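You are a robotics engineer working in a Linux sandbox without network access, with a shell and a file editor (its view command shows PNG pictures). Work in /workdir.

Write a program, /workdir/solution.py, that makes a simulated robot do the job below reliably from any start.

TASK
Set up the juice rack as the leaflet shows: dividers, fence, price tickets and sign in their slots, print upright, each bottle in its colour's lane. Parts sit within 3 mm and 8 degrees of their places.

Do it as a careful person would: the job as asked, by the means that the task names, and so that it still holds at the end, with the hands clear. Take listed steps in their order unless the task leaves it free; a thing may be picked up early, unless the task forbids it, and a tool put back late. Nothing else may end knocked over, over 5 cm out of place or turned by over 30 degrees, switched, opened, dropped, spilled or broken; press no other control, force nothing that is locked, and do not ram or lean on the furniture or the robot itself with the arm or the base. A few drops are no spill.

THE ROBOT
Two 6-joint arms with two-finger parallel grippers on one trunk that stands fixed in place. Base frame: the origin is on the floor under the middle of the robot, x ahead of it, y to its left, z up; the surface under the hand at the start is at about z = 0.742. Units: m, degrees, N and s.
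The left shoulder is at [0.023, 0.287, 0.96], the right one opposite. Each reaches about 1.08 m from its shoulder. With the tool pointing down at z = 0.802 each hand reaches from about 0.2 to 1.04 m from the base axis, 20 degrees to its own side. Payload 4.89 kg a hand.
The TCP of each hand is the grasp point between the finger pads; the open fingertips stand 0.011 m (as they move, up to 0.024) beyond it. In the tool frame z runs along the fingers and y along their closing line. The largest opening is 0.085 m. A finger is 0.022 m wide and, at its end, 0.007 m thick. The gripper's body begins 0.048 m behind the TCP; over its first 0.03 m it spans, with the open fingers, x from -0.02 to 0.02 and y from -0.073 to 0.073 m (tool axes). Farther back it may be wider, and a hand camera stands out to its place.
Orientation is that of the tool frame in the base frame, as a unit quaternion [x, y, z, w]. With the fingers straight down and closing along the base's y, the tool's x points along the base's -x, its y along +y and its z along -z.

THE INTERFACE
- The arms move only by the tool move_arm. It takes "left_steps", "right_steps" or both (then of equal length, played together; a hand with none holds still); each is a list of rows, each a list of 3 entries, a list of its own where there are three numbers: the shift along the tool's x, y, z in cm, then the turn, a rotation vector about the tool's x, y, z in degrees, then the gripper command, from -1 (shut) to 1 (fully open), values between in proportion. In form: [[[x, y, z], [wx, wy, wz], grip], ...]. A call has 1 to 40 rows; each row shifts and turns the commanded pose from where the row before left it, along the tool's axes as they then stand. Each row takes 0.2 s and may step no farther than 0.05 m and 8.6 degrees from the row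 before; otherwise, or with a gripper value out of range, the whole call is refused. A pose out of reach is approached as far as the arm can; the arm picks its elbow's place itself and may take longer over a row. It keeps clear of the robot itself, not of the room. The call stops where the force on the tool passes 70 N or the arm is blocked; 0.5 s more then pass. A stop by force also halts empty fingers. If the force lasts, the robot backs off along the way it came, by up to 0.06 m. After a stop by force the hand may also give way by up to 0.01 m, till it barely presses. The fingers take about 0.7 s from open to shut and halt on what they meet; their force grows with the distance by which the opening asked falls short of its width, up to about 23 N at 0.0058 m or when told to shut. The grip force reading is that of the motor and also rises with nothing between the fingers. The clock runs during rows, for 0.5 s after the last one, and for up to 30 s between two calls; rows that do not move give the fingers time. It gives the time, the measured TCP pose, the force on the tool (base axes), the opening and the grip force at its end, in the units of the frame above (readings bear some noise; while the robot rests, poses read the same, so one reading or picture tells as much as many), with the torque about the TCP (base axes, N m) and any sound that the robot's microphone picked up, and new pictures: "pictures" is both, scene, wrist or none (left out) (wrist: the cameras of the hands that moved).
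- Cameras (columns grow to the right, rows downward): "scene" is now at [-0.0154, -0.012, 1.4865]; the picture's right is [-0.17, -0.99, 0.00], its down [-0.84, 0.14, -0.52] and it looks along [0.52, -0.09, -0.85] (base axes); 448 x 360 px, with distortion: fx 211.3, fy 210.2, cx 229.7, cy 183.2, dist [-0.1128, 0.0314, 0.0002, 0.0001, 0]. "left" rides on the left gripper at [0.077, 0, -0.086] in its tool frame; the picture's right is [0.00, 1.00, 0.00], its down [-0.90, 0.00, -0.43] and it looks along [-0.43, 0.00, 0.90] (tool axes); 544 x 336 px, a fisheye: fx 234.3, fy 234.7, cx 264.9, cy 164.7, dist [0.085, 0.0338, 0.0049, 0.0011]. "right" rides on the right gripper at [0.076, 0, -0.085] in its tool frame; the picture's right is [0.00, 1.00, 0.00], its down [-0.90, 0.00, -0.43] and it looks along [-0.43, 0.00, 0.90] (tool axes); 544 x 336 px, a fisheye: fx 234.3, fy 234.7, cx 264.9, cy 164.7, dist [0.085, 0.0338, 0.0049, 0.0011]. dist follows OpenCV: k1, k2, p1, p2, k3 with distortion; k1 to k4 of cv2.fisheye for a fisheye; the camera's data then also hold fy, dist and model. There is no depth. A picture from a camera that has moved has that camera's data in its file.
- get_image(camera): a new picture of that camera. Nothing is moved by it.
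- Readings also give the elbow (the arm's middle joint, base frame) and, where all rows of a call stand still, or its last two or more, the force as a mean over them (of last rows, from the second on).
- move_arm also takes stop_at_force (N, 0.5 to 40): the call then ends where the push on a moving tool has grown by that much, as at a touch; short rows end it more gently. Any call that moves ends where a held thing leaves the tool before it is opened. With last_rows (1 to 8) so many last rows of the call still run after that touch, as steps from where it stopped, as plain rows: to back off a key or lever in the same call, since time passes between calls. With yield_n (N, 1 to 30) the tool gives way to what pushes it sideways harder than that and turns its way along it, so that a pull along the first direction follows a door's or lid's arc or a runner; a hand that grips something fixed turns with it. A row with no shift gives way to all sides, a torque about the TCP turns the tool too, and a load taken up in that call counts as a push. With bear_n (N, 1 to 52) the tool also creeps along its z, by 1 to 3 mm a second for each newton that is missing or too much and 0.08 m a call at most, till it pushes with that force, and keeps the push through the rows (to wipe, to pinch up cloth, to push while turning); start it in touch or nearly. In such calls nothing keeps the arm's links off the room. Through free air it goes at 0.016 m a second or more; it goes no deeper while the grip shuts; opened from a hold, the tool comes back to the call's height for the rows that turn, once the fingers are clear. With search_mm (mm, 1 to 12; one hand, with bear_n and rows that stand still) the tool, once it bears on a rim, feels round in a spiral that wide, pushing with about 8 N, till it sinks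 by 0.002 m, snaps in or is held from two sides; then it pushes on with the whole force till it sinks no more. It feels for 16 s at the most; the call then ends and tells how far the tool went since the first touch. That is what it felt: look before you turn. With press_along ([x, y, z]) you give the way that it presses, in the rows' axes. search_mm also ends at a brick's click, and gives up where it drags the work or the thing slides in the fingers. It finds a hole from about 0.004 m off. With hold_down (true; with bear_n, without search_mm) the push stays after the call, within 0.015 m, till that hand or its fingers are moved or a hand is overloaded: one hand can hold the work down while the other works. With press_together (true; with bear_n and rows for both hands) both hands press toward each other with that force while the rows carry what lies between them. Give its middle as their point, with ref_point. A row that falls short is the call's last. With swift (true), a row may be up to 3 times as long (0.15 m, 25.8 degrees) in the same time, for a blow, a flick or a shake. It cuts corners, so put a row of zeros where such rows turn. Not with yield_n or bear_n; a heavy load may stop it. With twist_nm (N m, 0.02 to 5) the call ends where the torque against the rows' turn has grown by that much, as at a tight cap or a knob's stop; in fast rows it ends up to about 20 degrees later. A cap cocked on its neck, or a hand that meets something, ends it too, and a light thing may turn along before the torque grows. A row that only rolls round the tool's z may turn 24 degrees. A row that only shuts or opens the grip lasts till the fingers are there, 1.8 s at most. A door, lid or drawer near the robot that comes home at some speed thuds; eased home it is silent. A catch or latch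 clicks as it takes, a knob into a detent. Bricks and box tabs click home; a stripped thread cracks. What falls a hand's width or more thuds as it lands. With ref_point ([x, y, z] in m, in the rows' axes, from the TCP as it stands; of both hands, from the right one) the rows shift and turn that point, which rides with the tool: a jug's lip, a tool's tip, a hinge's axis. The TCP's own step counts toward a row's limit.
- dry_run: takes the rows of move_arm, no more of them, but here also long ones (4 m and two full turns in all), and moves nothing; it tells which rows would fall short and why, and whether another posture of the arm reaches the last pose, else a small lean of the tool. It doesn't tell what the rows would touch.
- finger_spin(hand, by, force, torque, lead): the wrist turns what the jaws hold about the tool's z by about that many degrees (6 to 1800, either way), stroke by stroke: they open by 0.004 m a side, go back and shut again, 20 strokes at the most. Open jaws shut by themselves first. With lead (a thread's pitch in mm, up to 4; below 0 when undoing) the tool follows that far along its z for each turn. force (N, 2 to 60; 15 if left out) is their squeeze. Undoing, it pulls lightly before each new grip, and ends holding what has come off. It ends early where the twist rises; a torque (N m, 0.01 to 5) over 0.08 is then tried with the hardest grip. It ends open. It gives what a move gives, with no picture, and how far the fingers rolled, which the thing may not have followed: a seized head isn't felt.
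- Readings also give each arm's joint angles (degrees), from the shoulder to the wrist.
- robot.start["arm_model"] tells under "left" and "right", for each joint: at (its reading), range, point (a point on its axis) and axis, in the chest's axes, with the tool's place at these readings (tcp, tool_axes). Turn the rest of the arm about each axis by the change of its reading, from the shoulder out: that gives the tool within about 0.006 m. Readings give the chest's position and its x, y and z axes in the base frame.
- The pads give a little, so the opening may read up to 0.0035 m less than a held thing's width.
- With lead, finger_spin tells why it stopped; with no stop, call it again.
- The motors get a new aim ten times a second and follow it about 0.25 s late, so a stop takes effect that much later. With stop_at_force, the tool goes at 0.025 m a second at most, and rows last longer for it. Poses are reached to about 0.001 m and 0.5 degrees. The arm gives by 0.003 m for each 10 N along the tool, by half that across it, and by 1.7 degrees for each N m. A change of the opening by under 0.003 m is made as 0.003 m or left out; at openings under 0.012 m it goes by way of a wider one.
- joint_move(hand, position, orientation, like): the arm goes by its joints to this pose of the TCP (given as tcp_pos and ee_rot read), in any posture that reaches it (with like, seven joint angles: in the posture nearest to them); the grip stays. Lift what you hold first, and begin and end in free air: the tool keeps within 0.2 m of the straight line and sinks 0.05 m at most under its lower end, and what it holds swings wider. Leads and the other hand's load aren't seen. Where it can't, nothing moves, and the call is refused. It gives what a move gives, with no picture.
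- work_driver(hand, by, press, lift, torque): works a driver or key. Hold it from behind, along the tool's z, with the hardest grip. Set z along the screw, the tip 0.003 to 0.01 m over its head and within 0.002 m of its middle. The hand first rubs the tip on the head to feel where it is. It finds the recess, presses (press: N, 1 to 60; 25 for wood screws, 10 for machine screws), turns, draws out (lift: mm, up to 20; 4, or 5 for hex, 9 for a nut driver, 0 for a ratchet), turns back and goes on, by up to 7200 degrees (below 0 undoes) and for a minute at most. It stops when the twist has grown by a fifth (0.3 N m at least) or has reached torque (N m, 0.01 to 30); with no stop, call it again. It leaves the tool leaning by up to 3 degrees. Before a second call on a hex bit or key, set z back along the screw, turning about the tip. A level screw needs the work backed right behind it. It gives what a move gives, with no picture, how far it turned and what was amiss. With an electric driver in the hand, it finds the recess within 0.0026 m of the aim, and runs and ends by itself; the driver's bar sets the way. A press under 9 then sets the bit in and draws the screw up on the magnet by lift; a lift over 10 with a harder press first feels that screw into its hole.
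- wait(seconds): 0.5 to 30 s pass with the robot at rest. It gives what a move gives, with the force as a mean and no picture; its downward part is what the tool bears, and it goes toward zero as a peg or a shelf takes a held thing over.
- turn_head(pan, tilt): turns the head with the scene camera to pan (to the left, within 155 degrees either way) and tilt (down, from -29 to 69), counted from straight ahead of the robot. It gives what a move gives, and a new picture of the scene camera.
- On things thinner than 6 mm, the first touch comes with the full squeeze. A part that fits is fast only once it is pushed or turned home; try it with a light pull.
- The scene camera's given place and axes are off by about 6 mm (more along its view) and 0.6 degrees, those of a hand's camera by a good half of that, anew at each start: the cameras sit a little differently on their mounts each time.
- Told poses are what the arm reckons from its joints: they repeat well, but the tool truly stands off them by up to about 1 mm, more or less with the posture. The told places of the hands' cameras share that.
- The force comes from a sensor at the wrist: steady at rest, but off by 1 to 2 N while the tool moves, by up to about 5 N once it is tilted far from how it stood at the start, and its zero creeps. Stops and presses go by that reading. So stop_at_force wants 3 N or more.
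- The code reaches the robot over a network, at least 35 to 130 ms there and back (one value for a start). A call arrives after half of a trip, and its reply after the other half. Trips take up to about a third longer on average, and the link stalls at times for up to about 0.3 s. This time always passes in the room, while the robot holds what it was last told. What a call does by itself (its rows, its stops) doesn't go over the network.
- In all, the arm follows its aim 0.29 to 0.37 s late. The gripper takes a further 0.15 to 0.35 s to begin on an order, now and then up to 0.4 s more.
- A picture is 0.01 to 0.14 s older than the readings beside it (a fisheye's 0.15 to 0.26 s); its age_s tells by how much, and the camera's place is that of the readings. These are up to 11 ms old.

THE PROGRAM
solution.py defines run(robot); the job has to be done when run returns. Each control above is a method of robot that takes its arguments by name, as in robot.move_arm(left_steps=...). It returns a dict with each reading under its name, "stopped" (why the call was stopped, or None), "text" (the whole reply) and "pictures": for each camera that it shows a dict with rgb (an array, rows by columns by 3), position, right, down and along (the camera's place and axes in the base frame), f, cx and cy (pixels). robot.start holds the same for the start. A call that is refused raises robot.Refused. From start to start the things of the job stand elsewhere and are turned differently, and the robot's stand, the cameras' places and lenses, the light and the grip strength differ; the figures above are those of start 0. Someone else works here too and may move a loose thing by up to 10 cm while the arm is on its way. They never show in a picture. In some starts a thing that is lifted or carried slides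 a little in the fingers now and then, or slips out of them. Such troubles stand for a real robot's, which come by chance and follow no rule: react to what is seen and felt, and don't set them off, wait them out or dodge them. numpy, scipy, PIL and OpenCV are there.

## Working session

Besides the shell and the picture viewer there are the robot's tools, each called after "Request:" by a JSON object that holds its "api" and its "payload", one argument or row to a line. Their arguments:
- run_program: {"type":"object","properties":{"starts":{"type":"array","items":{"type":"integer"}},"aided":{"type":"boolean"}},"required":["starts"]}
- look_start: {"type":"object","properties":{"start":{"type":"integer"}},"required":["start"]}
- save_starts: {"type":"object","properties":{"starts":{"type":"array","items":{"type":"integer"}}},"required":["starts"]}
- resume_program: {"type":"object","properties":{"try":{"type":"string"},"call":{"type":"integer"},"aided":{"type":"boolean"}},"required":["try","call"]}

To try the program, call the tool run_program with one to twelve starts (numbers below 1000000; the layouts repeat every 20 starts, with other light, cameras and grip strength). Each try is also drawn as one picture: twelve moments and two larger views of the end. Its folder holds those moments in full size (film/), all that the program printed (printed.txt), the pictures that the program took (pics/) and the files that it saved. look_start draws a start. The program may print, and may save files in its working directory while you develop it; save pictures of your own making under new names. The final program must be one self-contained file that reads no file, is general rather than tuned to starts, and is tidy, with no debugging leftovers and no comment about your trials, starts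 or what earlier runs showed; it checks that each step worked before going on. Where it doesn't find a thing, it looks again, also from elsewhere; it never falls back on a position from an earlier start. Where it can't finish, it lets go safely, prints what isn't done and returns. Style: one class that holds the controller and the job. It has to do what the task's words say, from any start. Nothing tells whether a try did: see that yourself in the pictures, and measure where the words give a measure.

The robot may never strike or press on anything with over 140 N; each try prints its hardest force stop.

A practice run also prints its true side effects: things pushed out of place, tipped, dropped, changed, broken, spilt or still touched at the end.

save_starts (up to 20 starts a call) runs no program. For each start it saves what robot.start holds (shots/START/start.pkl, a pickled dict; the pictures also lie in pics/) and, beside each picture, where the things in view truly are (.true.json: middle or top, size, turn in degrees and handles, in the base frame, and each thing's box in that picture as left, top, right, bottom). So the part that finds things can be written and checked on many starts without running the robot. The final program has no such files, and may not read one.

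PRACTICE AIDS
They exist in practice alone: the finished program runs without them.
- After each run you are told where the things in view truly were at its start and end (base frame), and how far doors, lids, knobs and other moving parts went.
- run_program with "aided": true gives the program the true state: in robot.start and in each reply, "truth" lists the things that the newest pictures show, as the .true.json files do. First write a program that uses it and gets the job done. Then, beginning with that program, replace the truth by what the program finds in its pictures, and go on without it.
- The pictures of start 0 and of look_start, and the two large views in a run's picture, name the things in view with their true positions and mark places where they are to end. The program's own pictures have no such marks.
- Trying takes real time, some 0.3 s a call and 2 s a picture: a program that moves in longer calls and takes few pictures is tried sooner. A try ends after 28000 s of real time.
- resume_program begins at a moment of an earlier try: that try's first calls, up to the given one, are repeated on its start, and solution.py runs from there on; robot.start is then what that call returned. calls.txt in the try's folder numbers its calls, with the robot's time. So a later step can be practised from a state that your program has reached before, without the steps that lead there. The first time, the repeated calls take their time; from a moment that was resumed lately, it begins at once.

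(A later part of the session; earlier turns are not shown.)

```bash
cd /workdir && ls && cat mk.sh && wc -l p1.py p2.py dbg.py inj.py && cat p1.py
```

```text
base.py
dbg.py
drops.py
dv.py
e1.py
e2.py
ed.py
fit0.py
ik.py
inj.py
m1.py
m2.py
mk.sh
mkset.py
p1.py
p2.py
pics
res.py
runs
sc.py
shots
solution.py
st.py
start0
t1.py
t10.py
t11.py
t2.py
t3.py
t4.py
t5.py
t6.py
t7.py
t8.py
t9.py
tmp
tr.py
up.py
vis0.py
#!/bin/bash
cd /workdir
if [ "$1" = final ]; then cat p1.py p2.py | grep -v '#dev$' > solution.py; else cat p1.py p2.py dbg.py > solution.py; fi
python -m pyflakes solution.py 2>/dev/null; python -c "import solution"; wc -l solution.py
  558 p1.py
  585 p2.py
   42 dbg.py
   25 inj.py
 1210 total
"""Sets up the juice rack in the order of its leaflet.

Lengths are in mm and angles in degrees. Poses are 4x4 matrices in the base frame. A thing's frame
has its origin in the middle of its underside, x along its length and z up. A hand's frame has its
origin at the TCP, z pointing back along the fingers, y along their closing line and its camera
on the -x side, so that a hand that points down has the frame of the thing that it holds.
"""
from functools import cache
from types import SimpleNamespace

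import cv2
import numpy as np
from numpy.linalg import inv, norm
from scipy.spatial.transform import Rotation

TABLE_Z = 742.0
TOOL_TO_HAND = np.diag([-1.0, 1.0, -1.0, 1.0])

# Length, thickness and height of the flat parts.
PLATES = {"divider": (100, 3, 58), "fence": (176, 3, 66), "ticket": (52, 2, 42), "sign": (176, 3, 70)}
PRINTED = ("ticket", "sign")
SLOT_DEPTHS = {"divider": 11, "fence": 11, "ticket": 11, "sign": 14}
SLOT_LEAD_IN = 1.5
DECK_Z = 16.0
WALL_Z = 125.0
SEAT_Z = 5.0
# Heights at which a plate may come to lie on the dividers, the back wall or the bottles.
PERCHES = (63.0, WALL_Z, 131.0)
# Radius and height along a bottle's side.
BOTTLE_SIDE = ((23, 0), (23, 74), (12.5, 100), (14, 100), (14, 115))
LABEL_HEIGHTS = (15, 58.7)
CAP_RADIUS, BOTTLE_HEIGHT = BOTTLE_SIDE[-1]
GRIP_WIDTHS = {"bottle": 2 * CAP_RADIUS, **{kind: size[1] for kind, size in PLATES.items()}}
TRAY_FLOOR = HOLDER_FLOOR = 4.0
HOLDER_SLOTS = (("divider", 88, -45), ("divider", -25, -45), ("fence", 50, 0), ("sign", 50, 45),
                ("ticket", -115, -45), ("ticket", -95, 0), ("ticket", -95, 45))
# Middle and half width of the hue, and least saturation.
HUES = {"pink": (345, 28, 0.15), "yellow": (51, 13, 0.45), "green": (98, 26, 0.35)}
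MAT_SIZE = (400, 550)


# ---------------------------------------------------------------- geometry

def frame(x=0.0, y=0.0, z=0.0, yaw=0.0, pitch=0.0, roll=0.0):
    pose = np.eye(4)
    pose[:3, :3] = Rotation.from_euler("ZYX", [yaw, pitch, roll], degrees=True).as_matrix()
    pose[:3, 3] = x, y, z
    return pose


def coordinates(pose):
    """The arguments of frame() that give this pose."""
    return np.r_[pose[:3, 3], Rotation.from_matrix(pose[:3, :3]).as_euler("ZYX", degrees=True)]


def carry(pose, points):
    return np.asarray(points, float) @ pose[:3, :3].T + pose[:3, 3]


def wrap(angle, period=360.0):
    return (angle + period / 2) % period - period / 2


def on_table(pose, z=TABLE_Z):
    x, y, _, yaw, _, _ = coordinates(pose)
    return frame(x, y, z, yaw)


def facing(pose):
    """The pose, turned half round if that brings a hand's camera to the robot's side."""
    return pose if abs(coordinates(pose)[3]) <= 90 else pose @ frame(yaw=180)


def lifted(hand, rise):
    """The hand's pose, moved upward in the plane between its fingers."""
    up = np.array([0, 0, 1]) - hand[2, 1] * hand[:3, 1]
    return frame(*up * rise / up[2]) @ hand


# ---------------------------------------------------------------- shapes
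# A shape has edges, to be matched with pictures. What lies behind it is hidden by its boxes, by its
# round side, or by its members, which are (shape, pose).
# An edge sample is three vectors: its place, its direction, and its brighter side (zero if unknown).

def line(start, end, bright=(0, 0, 0), spacing=4.0):
    start, end = np.array(start, float), np.array(end, float)
    length = norm(end - start)
    count = max(1, round(length / spacing))
    return [(start + (end - start) * (i + 0.5) / count, (end - start) / length, bright) for i in range(count)]


def rectangle(x0, x1, y0, y1, z, dark=False):
    return (line((x0, y0, z), (x1, y0, z), (0, -dark, 0)) + line((x0, y1, z), (x1, y1, z), (0, dark, 0))
            + line((x0, y0, z), (x0, y1, z), (-dark, 0, 0)) + line((x1, y0, z), (x1, y1, z), (dark, 0, 0)))


def posts(x0, x1, y0, y1, z0, z1):
    return [sample for x in (x0, x1) for y in (y0, y1) for sample in line((x, y, z0), (x, y, z1))]


def ring(radius, z):
    turns = np.linspace(0, 2 * np.pi, 36, endpoint=False)
    return [((radius * c, radius * s, z), (-s, c, 0), (0, 0, 0)) for c, s in zip(np.cos(turns), np.sin(turns))]


def make_shape(edges, boxes=(), side=None, members=()):
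    return SimpleNamespace(edges=np.array(edges, float).reshape(-1, 3, 3), boxes=np.array(boxes, float),
                           side=side, members=members)


def plate_shape(kind):
    length, thickness, height = PLATES[kind]
    plan = -length / 2, length / 2, -thickness / 2, thickness / 2
    return make_shape(rectangle(*plan, 0) + rectangle(*plan, height) + posts(*plan, 0, height), [(*plan, 0, height)])


def bottle_shape():
    (radius, _), (_, shoulder) = BOTTLE_SIDE[:2]
    edges = sum((ring(radius, z) for z in (0, *LABEL_HEIGHTS, shoulder)), ring(CAP_RADIUS, BOTTLE_HEIGHT))
    return make_shape(edges, side=np.array(BOTTLE_SIDE, float))


def slot_mouth(kind, seat, z):
    x, y, _ = seat[:3, 3]
    dx, dy, _ = abs(seat[:3, :3] @ PLATES[kind]) / 2 + SLOT_LEAD_IN
    return rectangle(x - dx, x + dx, y - dy, y + dy, z, dark=True)


def holder_shape():
    plan = -148, 148, -64, 64
    edges = sum((slot_mouth(kind, frame(x, y), DECK_Z) for kind, x, y in HOLDER_SLOTS), rectangle(*plan, DECK_Z))
    return make_shape(edges, [(*plan, 0, DECK_Z)])


def rack_shape():
    half, inner, depth, wall, side, side_z = 95.5, 90.2, 77.1, 65.5, -44.2, 57.0
    edges = (rectangle(-half, half, wall, depth, WALL_Z) + posts(-half, half, wall, depth, side_z, WALL_Z)
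             + line((-half, -depth, DECK_Z), (half, -depth, DECK_Z))
             + line((-inner, wall, DECK_Z), (inner, wall, DECK_Z)))
    boxes = [(-half, half, -depth, depth, 0, DECK_Z), (-half, half, wall, depth, 0, WALL_Z)]
    for way in (-1, 1):
        plan = (*sorted((way * inner, way * half)), side, wall)
        edges += (rectangle(*plan, side_z) + line((way * half, -depth, DECK_Z), (way * half, side, DECK_Z))
                  + line((way * inner, side, DECK_Z), (way * inner, wall, DECK_Z)))
        boxes.append((*plan, 0, side_z))
    for kind, _, place in LEAFLET:
        if kind in PLATES:
            edges += slot_mouth(kind, place, place[2, 3] + SLOT_DEPTHS[kind])
    return make_shape(edges, boxes)


def fingertip(opening):
    """How far the fingertips stand beyond the TCP."""
    return np.sqrt(57.5 ** 2 - (opening / 2 - 5.5) ** 2) - 33.0


def gripper_shape(opening):
    tip, gap = -fingertip(opening), opening / 2
    return make_shape([], [(-13, 13, gap - 1.5, gap + 14, tip - 2, 30), (-13, 13, -gap - 14, 1.5 - gap, tip - 2, 30),
                           (-20, 20, -78, 78, tip + 36, 110)])


@cache
def gripper_points(opening):
    """Points on the outside of a gripper and its camera."""
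    tip, gap = -fingertip(opening), opening / 2
    crank = np.radians(33.3) - np.arcsin((gap - 5.5) / 57.5)
    elbow = 37.6 + 31.7 * np.cos(crank), 82 - 31.7 * np.sin(crank)
    side = [(11, gap, tip), (11, gap + 7, tip), (8, gap + 12, tip + 5), (8, gap + 12, tip + 36),
            (13.5, gap + 17, tip + 43), (13.5, gap + 30, tip + 45), (13.5, *elbow), (13.5, elbow[0], elbow[1] + 5)]
    outline = np.array([edge[0] for a, b in zip(side, side[1:]) for edge in line(a, b)] + side)
    fingers = [outline * (x, y, 1) for x in (-1, 0, 1) for y in (-1, 1)]
    fittings = [(x, y, z) for x in (-98, -80, -62, 35, 55) for y in (-15, 15) for z in (83, 115)]
    return np.vstack([*fingers, fittings, [edge[0] for edge in ring(38, 100)]])


# The leaflet's steps: kind, colour and place in the rack, whose front is its -y side.
LANES = (("green", 60), ("yellow", 0), ("pink", -60))
LEAFLET = ([("divider", None, frame(x, 8.5, SEAT_Z, yaw=90)) for x in (30, -30)]
           + [("fence", None, frame(0, -48.5, SEAT_Z))]
           + [("bottle", colour, frame(x, y, DECK_Z, yaw=90)) for y in (37.5, -16.5) for colour, x in LANES]
           + [("ticket", colour, frame(x, -67.5, SEAT_Z)) for colour, x in LANES]
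           + [("sign", None, frame(0, 71.4, WALL_Z - SLOT_DEPTHS["sign"]))])
SHAPES = {"rack": rack_shape(), "holder": holder_shape(), "bottle": bottle_shape(),
          **{kind: plate_shape(kind) for kind in PLATES}}


def hidden_by(shape, points, eye):
    """Which points the shape hides from the eye, all in the shape's frame."""
    rays = eye - points + 1e-9
    hidden = np.zeros(len(points), bool)
    for box in shape.boxes:
        low, high = (box[0::2] + 0.05 - points) / rays, (box[1::2] - 0.05 - points) / rays
        enter, leave = np.minimum(low, high).max(1), np.maximum(low, high).min(1)
        hidden |= (enter < leave) & (leave > 0) & (enter < 1)
    if shape.side is not None:
        heights = np.arange(0.5, shape.side[-1, 1], 2.0)
        radii = np.interp(heights, shape.side[:, 1], shape.side[:, 0]) - 0.1
        along = (heights - points[:, 2:]) / rays[:, 2:]
        apart = norm(points[:, None, :2] + along[..., None] * rays[:, None, :2], axis=2)
        hidden |= ((apart < radii) & (along > 0) & (along < 1)).any(1)
    for member, pose in shape.members:
        back = inv(pose)
        hidden[~hidden] = hidden_by(member, carry(back, points[~hidden]), carry(back, eye))
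    return hidden


def clearance(points, things):
    """The least distance from the points to the (shape, pose) things, below zero inside one."""
    least = np.inf
    for shape, pose in things:
        local = carry(inv(pose), points)
        for box in shape.boxes:
            beyond = np.maximum(box[0::2] - local, local - box[1::2])
            least = min(least, (norm(beyond.clip(0), axis=1) + beyond.max(1).clip(None, 0)).min())
        if shape.side is not None:
            radii, heights = shape.side.T
            beside = norm(local[:, :2], axis=1) - np.interp(local[:, 2], heights, radii)
            least = min(least, np.max([beside, local[:, 2] - heights[-1], -local[:, 2]], axis=0).min())
    return least


def contour(shape, eye):
    """The shape's edges, with the outline that a round shape shows to this eye."""
    if shape.side is None:
        return shape.edges
    edges = list(shape.edges)
    distance, bearing = np.hypot(eye[0], eye[1]) + 1e-9, np.arctan2(eye[1], eye[0])
    for (r0, z0), (r1, z1) in zip(shape.side, shape.side[1:]):
        grazing = (r0 + (r1 - r0) * (eye[2] - z0) / (z1 - z0)) / distance if z1 > z0 else 1
        if abs(grazing) < 0.9:
            for turn in bearing + np.arccos(grazing) * np.array([-1, 1]):
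                c, s = np.cos(turn), np.sin(turn)
                edges += line((r0 * c, r0 * s, z0), (r1 * c, r1 * s, z1))
    return np.array(edges, float)


def joined(members):
    """One shape made of (shape, pose) members."""
    edges = [shape.edges @ pose[:3, :3].T + [pose[:3, 3], [0] * 3, [0] * 3] for shape, pose in members]
    return make_shape(np.concatenate(edges), members=members)


# ---------------------------------------------------------------- vision

def make_view(picture, mount=np.eye(4), blockers=()):
    """A picture with its camera's pose. The mount corrects the told pose; blockers are (shape, pose)."""
    told = np.eye(4)
    told[:3, :3] = Rotation.from_matrix(np.array([picture[key] for key in ("right", "down", "along")]).T).as_matrix()
    told[:3, 3] = np.array(picture["position"]) * 1000
    return SimpleNamespace(rgb=np.asarray(picture["rgb"], np.float32), lens=picture, told=told,
                           pose=told @ mount, blockers=list(blockers))


def to_pixels(lens, points):
    """Projects points that are given in the camera's frame."""
    x, y, z = np.moveaxis(points, -1, 0)
    k = lens["dist"]
    if lens["model"] == "fisheye":
        radius = np.hypot(x, y) + 1e-9
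        angle = np.arctan2(radius, z)
        scale = angle * np.polyval([k[3], k[2], k[1], k[0], 1], angle ** 2) / radius
    else:
        z = np.maximum(z, 1.0)
        scale = np.polyval([k[4], k[1], k[0], 1], (x * x + y * y) / z ** 2) / z
    return np.stack([lens["f"] * x * scale + lens["cx"], lens["fy"] * y * scale + lens["cy"]], -1)


def project(view, points):
    return to_pixels(view.lens, carry(inv(view.pose), points))


def in_sight(view, points, others=()):
    """Which points lie inside the picture with nothing known in front of them."""
    size = np.array(view.rgb.shape[1::-1])
    pixels = project(view, points)
    seen = ((pixels > 4) & (pixels < size - 5)).all(1) & (norm(pixels - size / 2, axis=1) < 0.52 * size[0])
    seen[seen] = ~hidden_by(make_shape([], members=[*view.blockers, *others]), points[seen], view.pose[:3, 3])
    return seen


def sample(image, pixels):
    pixels = np.clip(pixels, -10, 2000).astype(np.float32)
    return cv2.remap(image, pixels[..., 0], pixels[..., 1], cv2.INTER_CUBIC, borderMode=cv2.BORDER_REPLICATE)


def plan_grid(middle, span, z, cell):
    steps = np.arange(-round(span / cell), round(span / cell) + 1) * cell
    x, y = np.meshgrid(middle[0] + steps, middle[1] + steps, indexing="ij")
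    return np.stack([x, y, np.full_like(x, z)], -1)


def to_hsv(rgb):
    flat = np.clip(rgb, 0, 255).astype(np.float32).reshape(-1, 1, 3) / 255
    return np.moveaxis(cv2.cvtColor(flat, cv2.COLOR_RGB2HSV).reshape(np.shape(rgb)), -1, 0)


def edge_field(view, grid):
    """Edges on a level grid, as complex numbers whose angle is twice that of the edge's normal."""
    plan = cv2.GaussianBlur(np.log(sample(view.rgb, project(view, grid)).clip(0) + 20), (0, 0), 0.6)
    slope = np.gradient(plan, axis=0) + 1j * np.gradient(plan, axis=1)
    field = (slope ** 2).mean(2)
    field *= in_sight(view, grid.reshape(-1, 3)).reshape(field.shape) / (abs(field) + 0.04 ** 2)
    return np.array([cv2.GaussianBlur(part.astype(np.float32), (0, 0), 0.8) for part in (field.real, field.imag)])


def search(views, shape, middle, span, yaws, bases=(frame(z=TABLE_Z),), count=4, cell=2.0):
    """The likeliest poses of a shape whose pose is one of the bases, but shifted and turned on the table."""
    margin = int(max(norm(carry(base, shape.edges[:, 0])[:, :2], axis=1).max() for base in bases) / cell) + 2
    places = plan_grid(middle, span, 0, cell)
    size, poses = len(places), []

    @cache
    def field(z):
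        return sum(edge_field(view, plan_grid(middle, (size // 2 + margin) * cell, z, cell)) for view in views)

    for base in bases:
        points, ways = carry(base, shape.edges[:, 0]), shape.edges[:, 1] @ base[:3, :3].T
        level, lengthwise = abs(ways[:, 2]) < 0.8, abs(ways[:, 0]) > abs(ways[:, 1])
        groups = [np.flatnonzero(level & (lengthwise == which)) for which in (True, False)]
        groups = [group[::max(1, len(group) // 80)] for group in groups]
        weights = np.concatenate([np.full(len(group), 1 / len(group)) for group in groups])
        points, ways = points[np.concatenate(groups)], ways[np.concatenate(groups)]
        best, best_yaw = np.full((size, size), -np.inf, np.float32), np.zeros((size, size))
        for yaw in yaws:
            cells = (carry(frame(yaw=yaw), points)[:, :2] / cell).round().astype(int) + margin
            doubled = 2 * (np.arctan2(ways[:, 1], ways[:, 0]) + np.radians(yaw))
            score = np.zeros((size, size), np.float32)
            for (i, j), z, angle, weight in zip(cells, points[:, 2].round(), doubled, weights):
                for part, share in zip(field(z), (-np.cos(angle), -np.sin(angle))):
                    cv2.scaleAdd(part[i:i + size, j:j + size], weight * share, score, score)
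            best_yaw[score > best] = yaw
            best = np.maximum(best, score)
        peaks = np.argwhere((best >= cv2.dilate(best, np.ones((7, 7)))) & (best > 0))
        peaks = sorted(map(tuple, peaks), key=lambda peak: -best[peak])[:count]
        poses += [frame(*places[peak], yaw=best_yaw[peak]) @ base for peak in peaks]
    return poses


def match_edges(view, shape, pose, reach, others=()):
    """Finds, for each edge sample in sight, the picture's edge within reach pixels of it."""
    edges = contour(shape, carry(inv(pose), view.pose[:3, 3]))
    edges = edges[in_sight(view, carry(pose, edges[:, 0]), [(shape, pose), *others])]
    points = edges[:, 0]
    if not len(points):
        return SimpleNamespace(points=points, pixels=np.zeros((0, 2)), normals=np.zeros((0, 2)), found=np.zeros(0, bool))
    pixels = project(view, carry(pose, points))
    ways = project(view, carry(pose, points + edges[:, 1])) - pixels
    ways /= norm(ways, axis=1, keepdims=True) + 1e-9
    normals = ways[:, ::-1] * [-1, 1]
    bright = np.sign(((project(view, carry(pose, points + edges[:, 2])) - pixels) * normals).sum(1))[:, None]
    offsets = np.arange(-reach - 0.75, reach + 0.76, 0.25)
    across = pixels[:, None] + offsets[:, None] * normals[:, None]
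    profile = sum(sample(view.rgb, across + shift * ways[:, None]) for shift in (-1, 0, 1)) / 3
    slope, offsets = profile[:, 4:] - profile[:, :-4], offsets[3:-3]
    strength = np.where(bright != 0, slope.mean(2) * bright, np.sqrt((slope ** 2).mean(2)))
    before, here, after = strength[:, :-2], strength[:, 1:-1], strength[:, 2:]
    merit = np.where((here >= before) & (here > after) & (here > 4), here * np.exp(-(offsets / reach) ** 2), 0)
    found = merit.max(1) > 0
    peak = np.flatnonzero(found), merit[found].argmax(1)
    shift = offsets[peak[1]] + 0.125 * (before - after)[peak] / (before - 2 * here + after)[peak]
    pixels[found] += shift[:, None] * normals[found]
    return SimpleNamespace(points=points, pixels=pixels, normals=normals, found=found)


def misfit(views, matches, pose):
    """How many pixels each edge sample lies from the edge that it was matched with."""
    return np.concatenate([((project(view, carry(pose, match.points)) - match.pixels) * match.normals).sum(1)
                           for view, match in zip(views, matches)])


def judged(views, matches, pose):
    """A pose with the share of its edges that the views bear out: in all, and in the worst direction."""
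    errors = misfit(views, matches, pose)
    agreed = np.concatenate([match.found for match in matches]) & (abs(errors) < 0.7)
    slopes = np.stack([misfit(views, matches, pose @ frame(*step)) - errors for step in np.eye(3)], 1)
    shares = np.linalg.solve(slopes.T @ slopes + 0.1 * np.eye(3), slopes[agreed].T @ slopes[agreed])
    share, quality = agreed.sum() / (len(agreed) + 3), np.linalg.eigvals(shares).real.min()
    return SimpleNamespace(pose=pose, matches=matches, share=share, quality=quality, merit=share + quality)


def solve(errors, used, values, spread, scale):
    """Robust least squares. Each value is drawn toward zero by its spread, and fixed if that is zero."""
    spread = np.asarray(spread, float)
    values, free = values.copy(), np.flatnonzero(spread)
    for _ in range(4):
        now = errors(values)
        slopes = np.stack([(errors(values + 0.01 * step) - now) / 0.01 for step in np.eye(len(values))[free]], 1)
        weighted = slopes.T * used / (1 + (now / scale) ** 2)
        prior = 1 / spread[free] ** 2
        values[free] -= np.linalg.solve(weighted @ slopes + np.diag(prior), weighted @ now + prior * values[free])
    return values


def fit(views, shape, pose, spread, others=(), reaches=(5, 3, 2, 1.5)):
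    """Refines a pose, whose coordinates may be off by about the spread."""
    values = np.zeros(6)
    for reach in reaches:
        matches = [match_edges(view, shape, pose @ frame(*values), reach, others) for view in views]
        found = np.concatenate([match.found for match in matches])
        values = solve(lambda v: misfit(views, matches, pose @ frame(*v)), found, values, spread, reach / 4)
    return judged(views, matches, pose @ frame(*values))


def calibrate(views, matches, shape, pose):
    """Finds how a hand's camera truly sits on its mount, from several views of one shape."""
    def errors(v):
        for view in views:
            view.pose = view.told @ frame(*v[:6])
        return misfit(views, matches, pose @ frame(*v[6:]))

    values = np.zeros(10)
    for reach in (12, 3, 2, 1.5):
        found = np.concatenate([match.found for match in matches])
        values = solve(errors, found, values, (3, 3, 5, 0.3, 0.3, 0.3, 20, 20, 0.1, 5), reach / 4)
        errors(values)
        matches = [match_edges(view, shape, pose @ frame(*values[6:]), min(reach, 3)) for view in views]
    pose = pose @ frame(*values[6:])
    quality = min(judged([view], [match], pose).quality for view, match in zip(views, matches))
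    return SimpleNamespace(mount=frame(*values[:6]), pose=pose, quality=quality)


def find_mat(view):
    """The middle of the green mat on which the job stands."""
    grid = plan_grid((550, 0), 550, TABLE_Z, 5)
    hue, saturation, _ = to_hsv(sample(view.rgb, project(view, grid)))
    green = (abs(hue - 135) < 40) & (saturation > 0.18) & in_sight(view, grid.reshape(-1, 3)).reshape(hue.shape)
    green = cv2.morphologyEx(green.astype(np.uint8), cv2.MORPH_OPEN, np.ones((2, 2)))
    covered = cv2.boxFilter(green.astype(np.float32), -1, (MAT_SIZE[1] // 5, MAT_SIZE[0] // 5),
                            borderType=cv2.BORDER_CONSTANT)
    return grid[covered > 0.99 * covered.max()].mean(0) if covered.max() > 0.08 else None


def colour_at(view, points, share, others=()):
    """The juice colour that more than this share of the points show, if there is one."""
    points = points[in_sight(view, points, others)]
    if len(points) < 3:
        return None
    hue, saturation, value = to_hsv(sample(view.rgb, project(view, points)[None]))
    saturation[value > 0.97] *= 2  # Glare pales a colour.
    shares = {colour: np.mean((abs(wrap(hue - middle)) < width) & (saturation > least))
              for colour, (middle, width, least) in HUES.items()}
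    colour = max(shares, key=shares.get)
    return colour if shares[colour] > share else None


def part_colour(views, kind, pose):
    """The colour of a bottle's shoulder and cap, or of the band along a ticket's top."""
    if kind == "bottle":
        points = [edge[0] for radius, z in ((18, 80), (15, 90), (9, BOTTLE_HEIGHT)) for edge in ring(radius, z)[::4]]
        share, others = 0.6, []
    elif kind == "ticket":
        _, thickness, height = PLATES[kind]
        band = [(0, height)] + [(side * thickness / 2, height - down) for side in (-1, 1) for down in (0.5, 2, 4)]
        points = [(x, y, z) for x in range(-22, 23, 4) for y, z in band]
        share, others = 0.4, [(SHAPES[kind], pose)]
    else:
        return None
    return next(filter(None, (colour_at(view, carry(pose, points), share, others) for view in views)), None)


def find(view, shape, middle, span, others=(), yaws=range(0, 360, 2)):
    """The best fit of a shape that stands anywhere within span of the middle."""
    guesses = search([view], shape, middle, span, yaws) or [frame(*middle[:2], TABLE_Z)]
    fits = [fit([view], shape, guess @ frame(yaw=yaw), (8, 8, 5, 3, 0, 0), others)
            for guess in guesses for yaw in (0, 180)]
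    return max(fits, key=lambda result: result.merit)


def find_bottles(view, middle, span):
    """(colour, pose) of the bottles that stand within span of the middle."""
    shape = SHAPES["bottle"]
    guesses = search([view], shape, middle, span, [0], [frame(z=TABLE_Z + TRAY_FLOOR)], count=120)
    fits = [fit([view], shape, guess, (4, 4, 2, 0, 0, 0), reaches=(3, 2, 1.5))
            for guess in guesses if part_colour([view], "bottle", guess)]
    bottles = []
    for result in sorted(fits, key=lambda result: -result.quality):
        if all(norm((result.pose - pose)[:2, 3]) > 44 for _, pose in bottles):
            result = fit([view], shape, result.pose, (4, 4, 2, 0, 0, 0), [(shape, pose) for _, pose in bottles], (2, 1.5))
            colour = part_colour([view], "bottle", result.pose)
            if colour and result.quality > 0.3:
                bottles.append((colour, result.pose))
    return bottles


def leaning(angle):
    """A plate's lean within the play of its slot."""
    return frame(z=6, roll=angle) @ frame(z=-6)


def find_in_slot(views, kind, seat, others):
    """The best fit of a plate that is seated, stands on the slot's mouth, or has one end on its rim."""
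    def best(guesses, leans, spread):
        return max((fit(views, SHAPES[kind], seat @ leaning(lean) @ guess, spread, others, (3, 2, 1.5))
                    for guess in guesses for lean in leans), key=lambda result: result.merit)

    seated = best([frame(y=y) for y in (-0.7, 0.7)], (0, -2.5, 2.5, -5, 5), (0.7, 0.5, 0.1, 0.3, 0, 2))
    if seated.merit > 1.45:
        return seated
    half, depth = PLATES[kind][0] / 2, SLOT_DEPTHS[kind]
    steepest = np.degrees(depth / (2 * half))
    guesses = [frame(end * (half - shift), pitch=end * share * steepest) @ frame(-end * half)
               for end in (-1, 1) for share, shift in ((0.5, 0), (0.9, 2), (1, 5), (1, 8))]
    askew = best(guesses + [frame(z=depth / 2), frame(z=depth - 1)], (0, -4, 4), (2, 0.3, 0.2, 0.2, 0.2, 2))
    seated.alt = askew #dev
    askew.alt = seated #dev
    return askew if askew.merit > seated.merit else seated


def face_points(kind, shares=np.linspace(0, 1, 9)):
    """Rows of points across a plate, at these shares of its height."""
    length, _, height = PLATES[kind]
    return np.array([[(x, 0, share * height) for x in np.arange(-length / 2, length / 2 + 1, 2)] for share in shares])


def turned_over(kind, pose):
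    """The same plate with its top and foot exchanged."""
    return pose @ frame(z=PLATES[kind][2], pitch=180)


def laid_flat(kind, pose, floor):
    _, thickness, height = PLATES[kind]
    return on_table(pose @ frame(z=height / 2), TABLE_Z + floor + thickness / 2) @ frame(0, height / 2, roll=90)


def print_contrast(views, kind, pose, others):
    """How much print shows along a plate's top. Its foot is plain."""
    points, steps = carry(pose, face_points(kind, (0.8, 0.85, 0.9))[:, 3:-3]), [0]
    for view in views:
        seen = in_sight(view, points.reshape(-1, 3) + (0, 0, 2), others).reshape(points.shape[:2])
        shades = np.log(sample(view.rgb, project(view, points)).clip(0) + 20).mean(2)
        steps += list(abs(np.diff(shades))[seen[:, 1:] & seen[:, :-1]])
    return np.mean(steps)


def find_fallen(views, kind, colour, middle, span, others):
    """The pose of a plate that lies, leans or stands within span of the middle, with its upper face toward +y."""
    shape, (length, _, height) = SHAPES[kind], PLATES[kind]
    outline = shape.edges[:, 0]
    tilts = [(0, roll) for roll in (90, 78, 66, 54, 42, 28, 14, 0)] + [(np.degrees(rise / length), 90) for rise in (12, 24)]
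    tilts = [frame(pitch=pitch, roll=roll) @ frame(z=-height / 2) for pitch, roll in tilts]
    rests = [(tilt, floor) for tilt in tilts for floor in (0, DECK_Z)] + [(tilts[0], floor) for floor in PERCHES]
    bases = [frame(z=TABLE_Z + floor - carry(tilt, outline)[:, 2].min()) @ tilt for tilt, floor in rests]
    best, best_score = None, 1.85
    for guess in search(views, shape, middle, span, range(0, 360, 3), bases, count=3):
        result = fit(views, shape, guess, (4, 4, 4, 5, 5, 5), others, (4, 3, 2, 1.5))
        in_view = np.mean([len(match.points) for match in result.matches]) / len(outline)
        score = result.merit + 2 * result.share * in_view
        if (score > best_score and in_view > 0.25 and carry(result.pose, outline)[:, 2].min() > TABLE_Z - 4
                and clearance(carry(result.pose, face_points(kind)[4, 3:-3]), others) > -1.2
                and part_colour(views, kind, result.pose) == colour):
            best, best_score = result.pose @ frame(yaw=180 * (result.pose[2, 1] < 0)), score
    if best is None:
        return None
    flats = [laid_flat(kind, best, floor) for floor in (0, DECK_Z)]
    best = next((flat for flat in flats if abs(carry(flat - best, outline)).max() < 3), best)
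    return max(best, turned_over(kind, best), key=lambda pose: (
        print_contrast(views, kind, pose, others) if kind in PRINTED else pose[2, 2] + 0.3 * pose[0, 0]))
```

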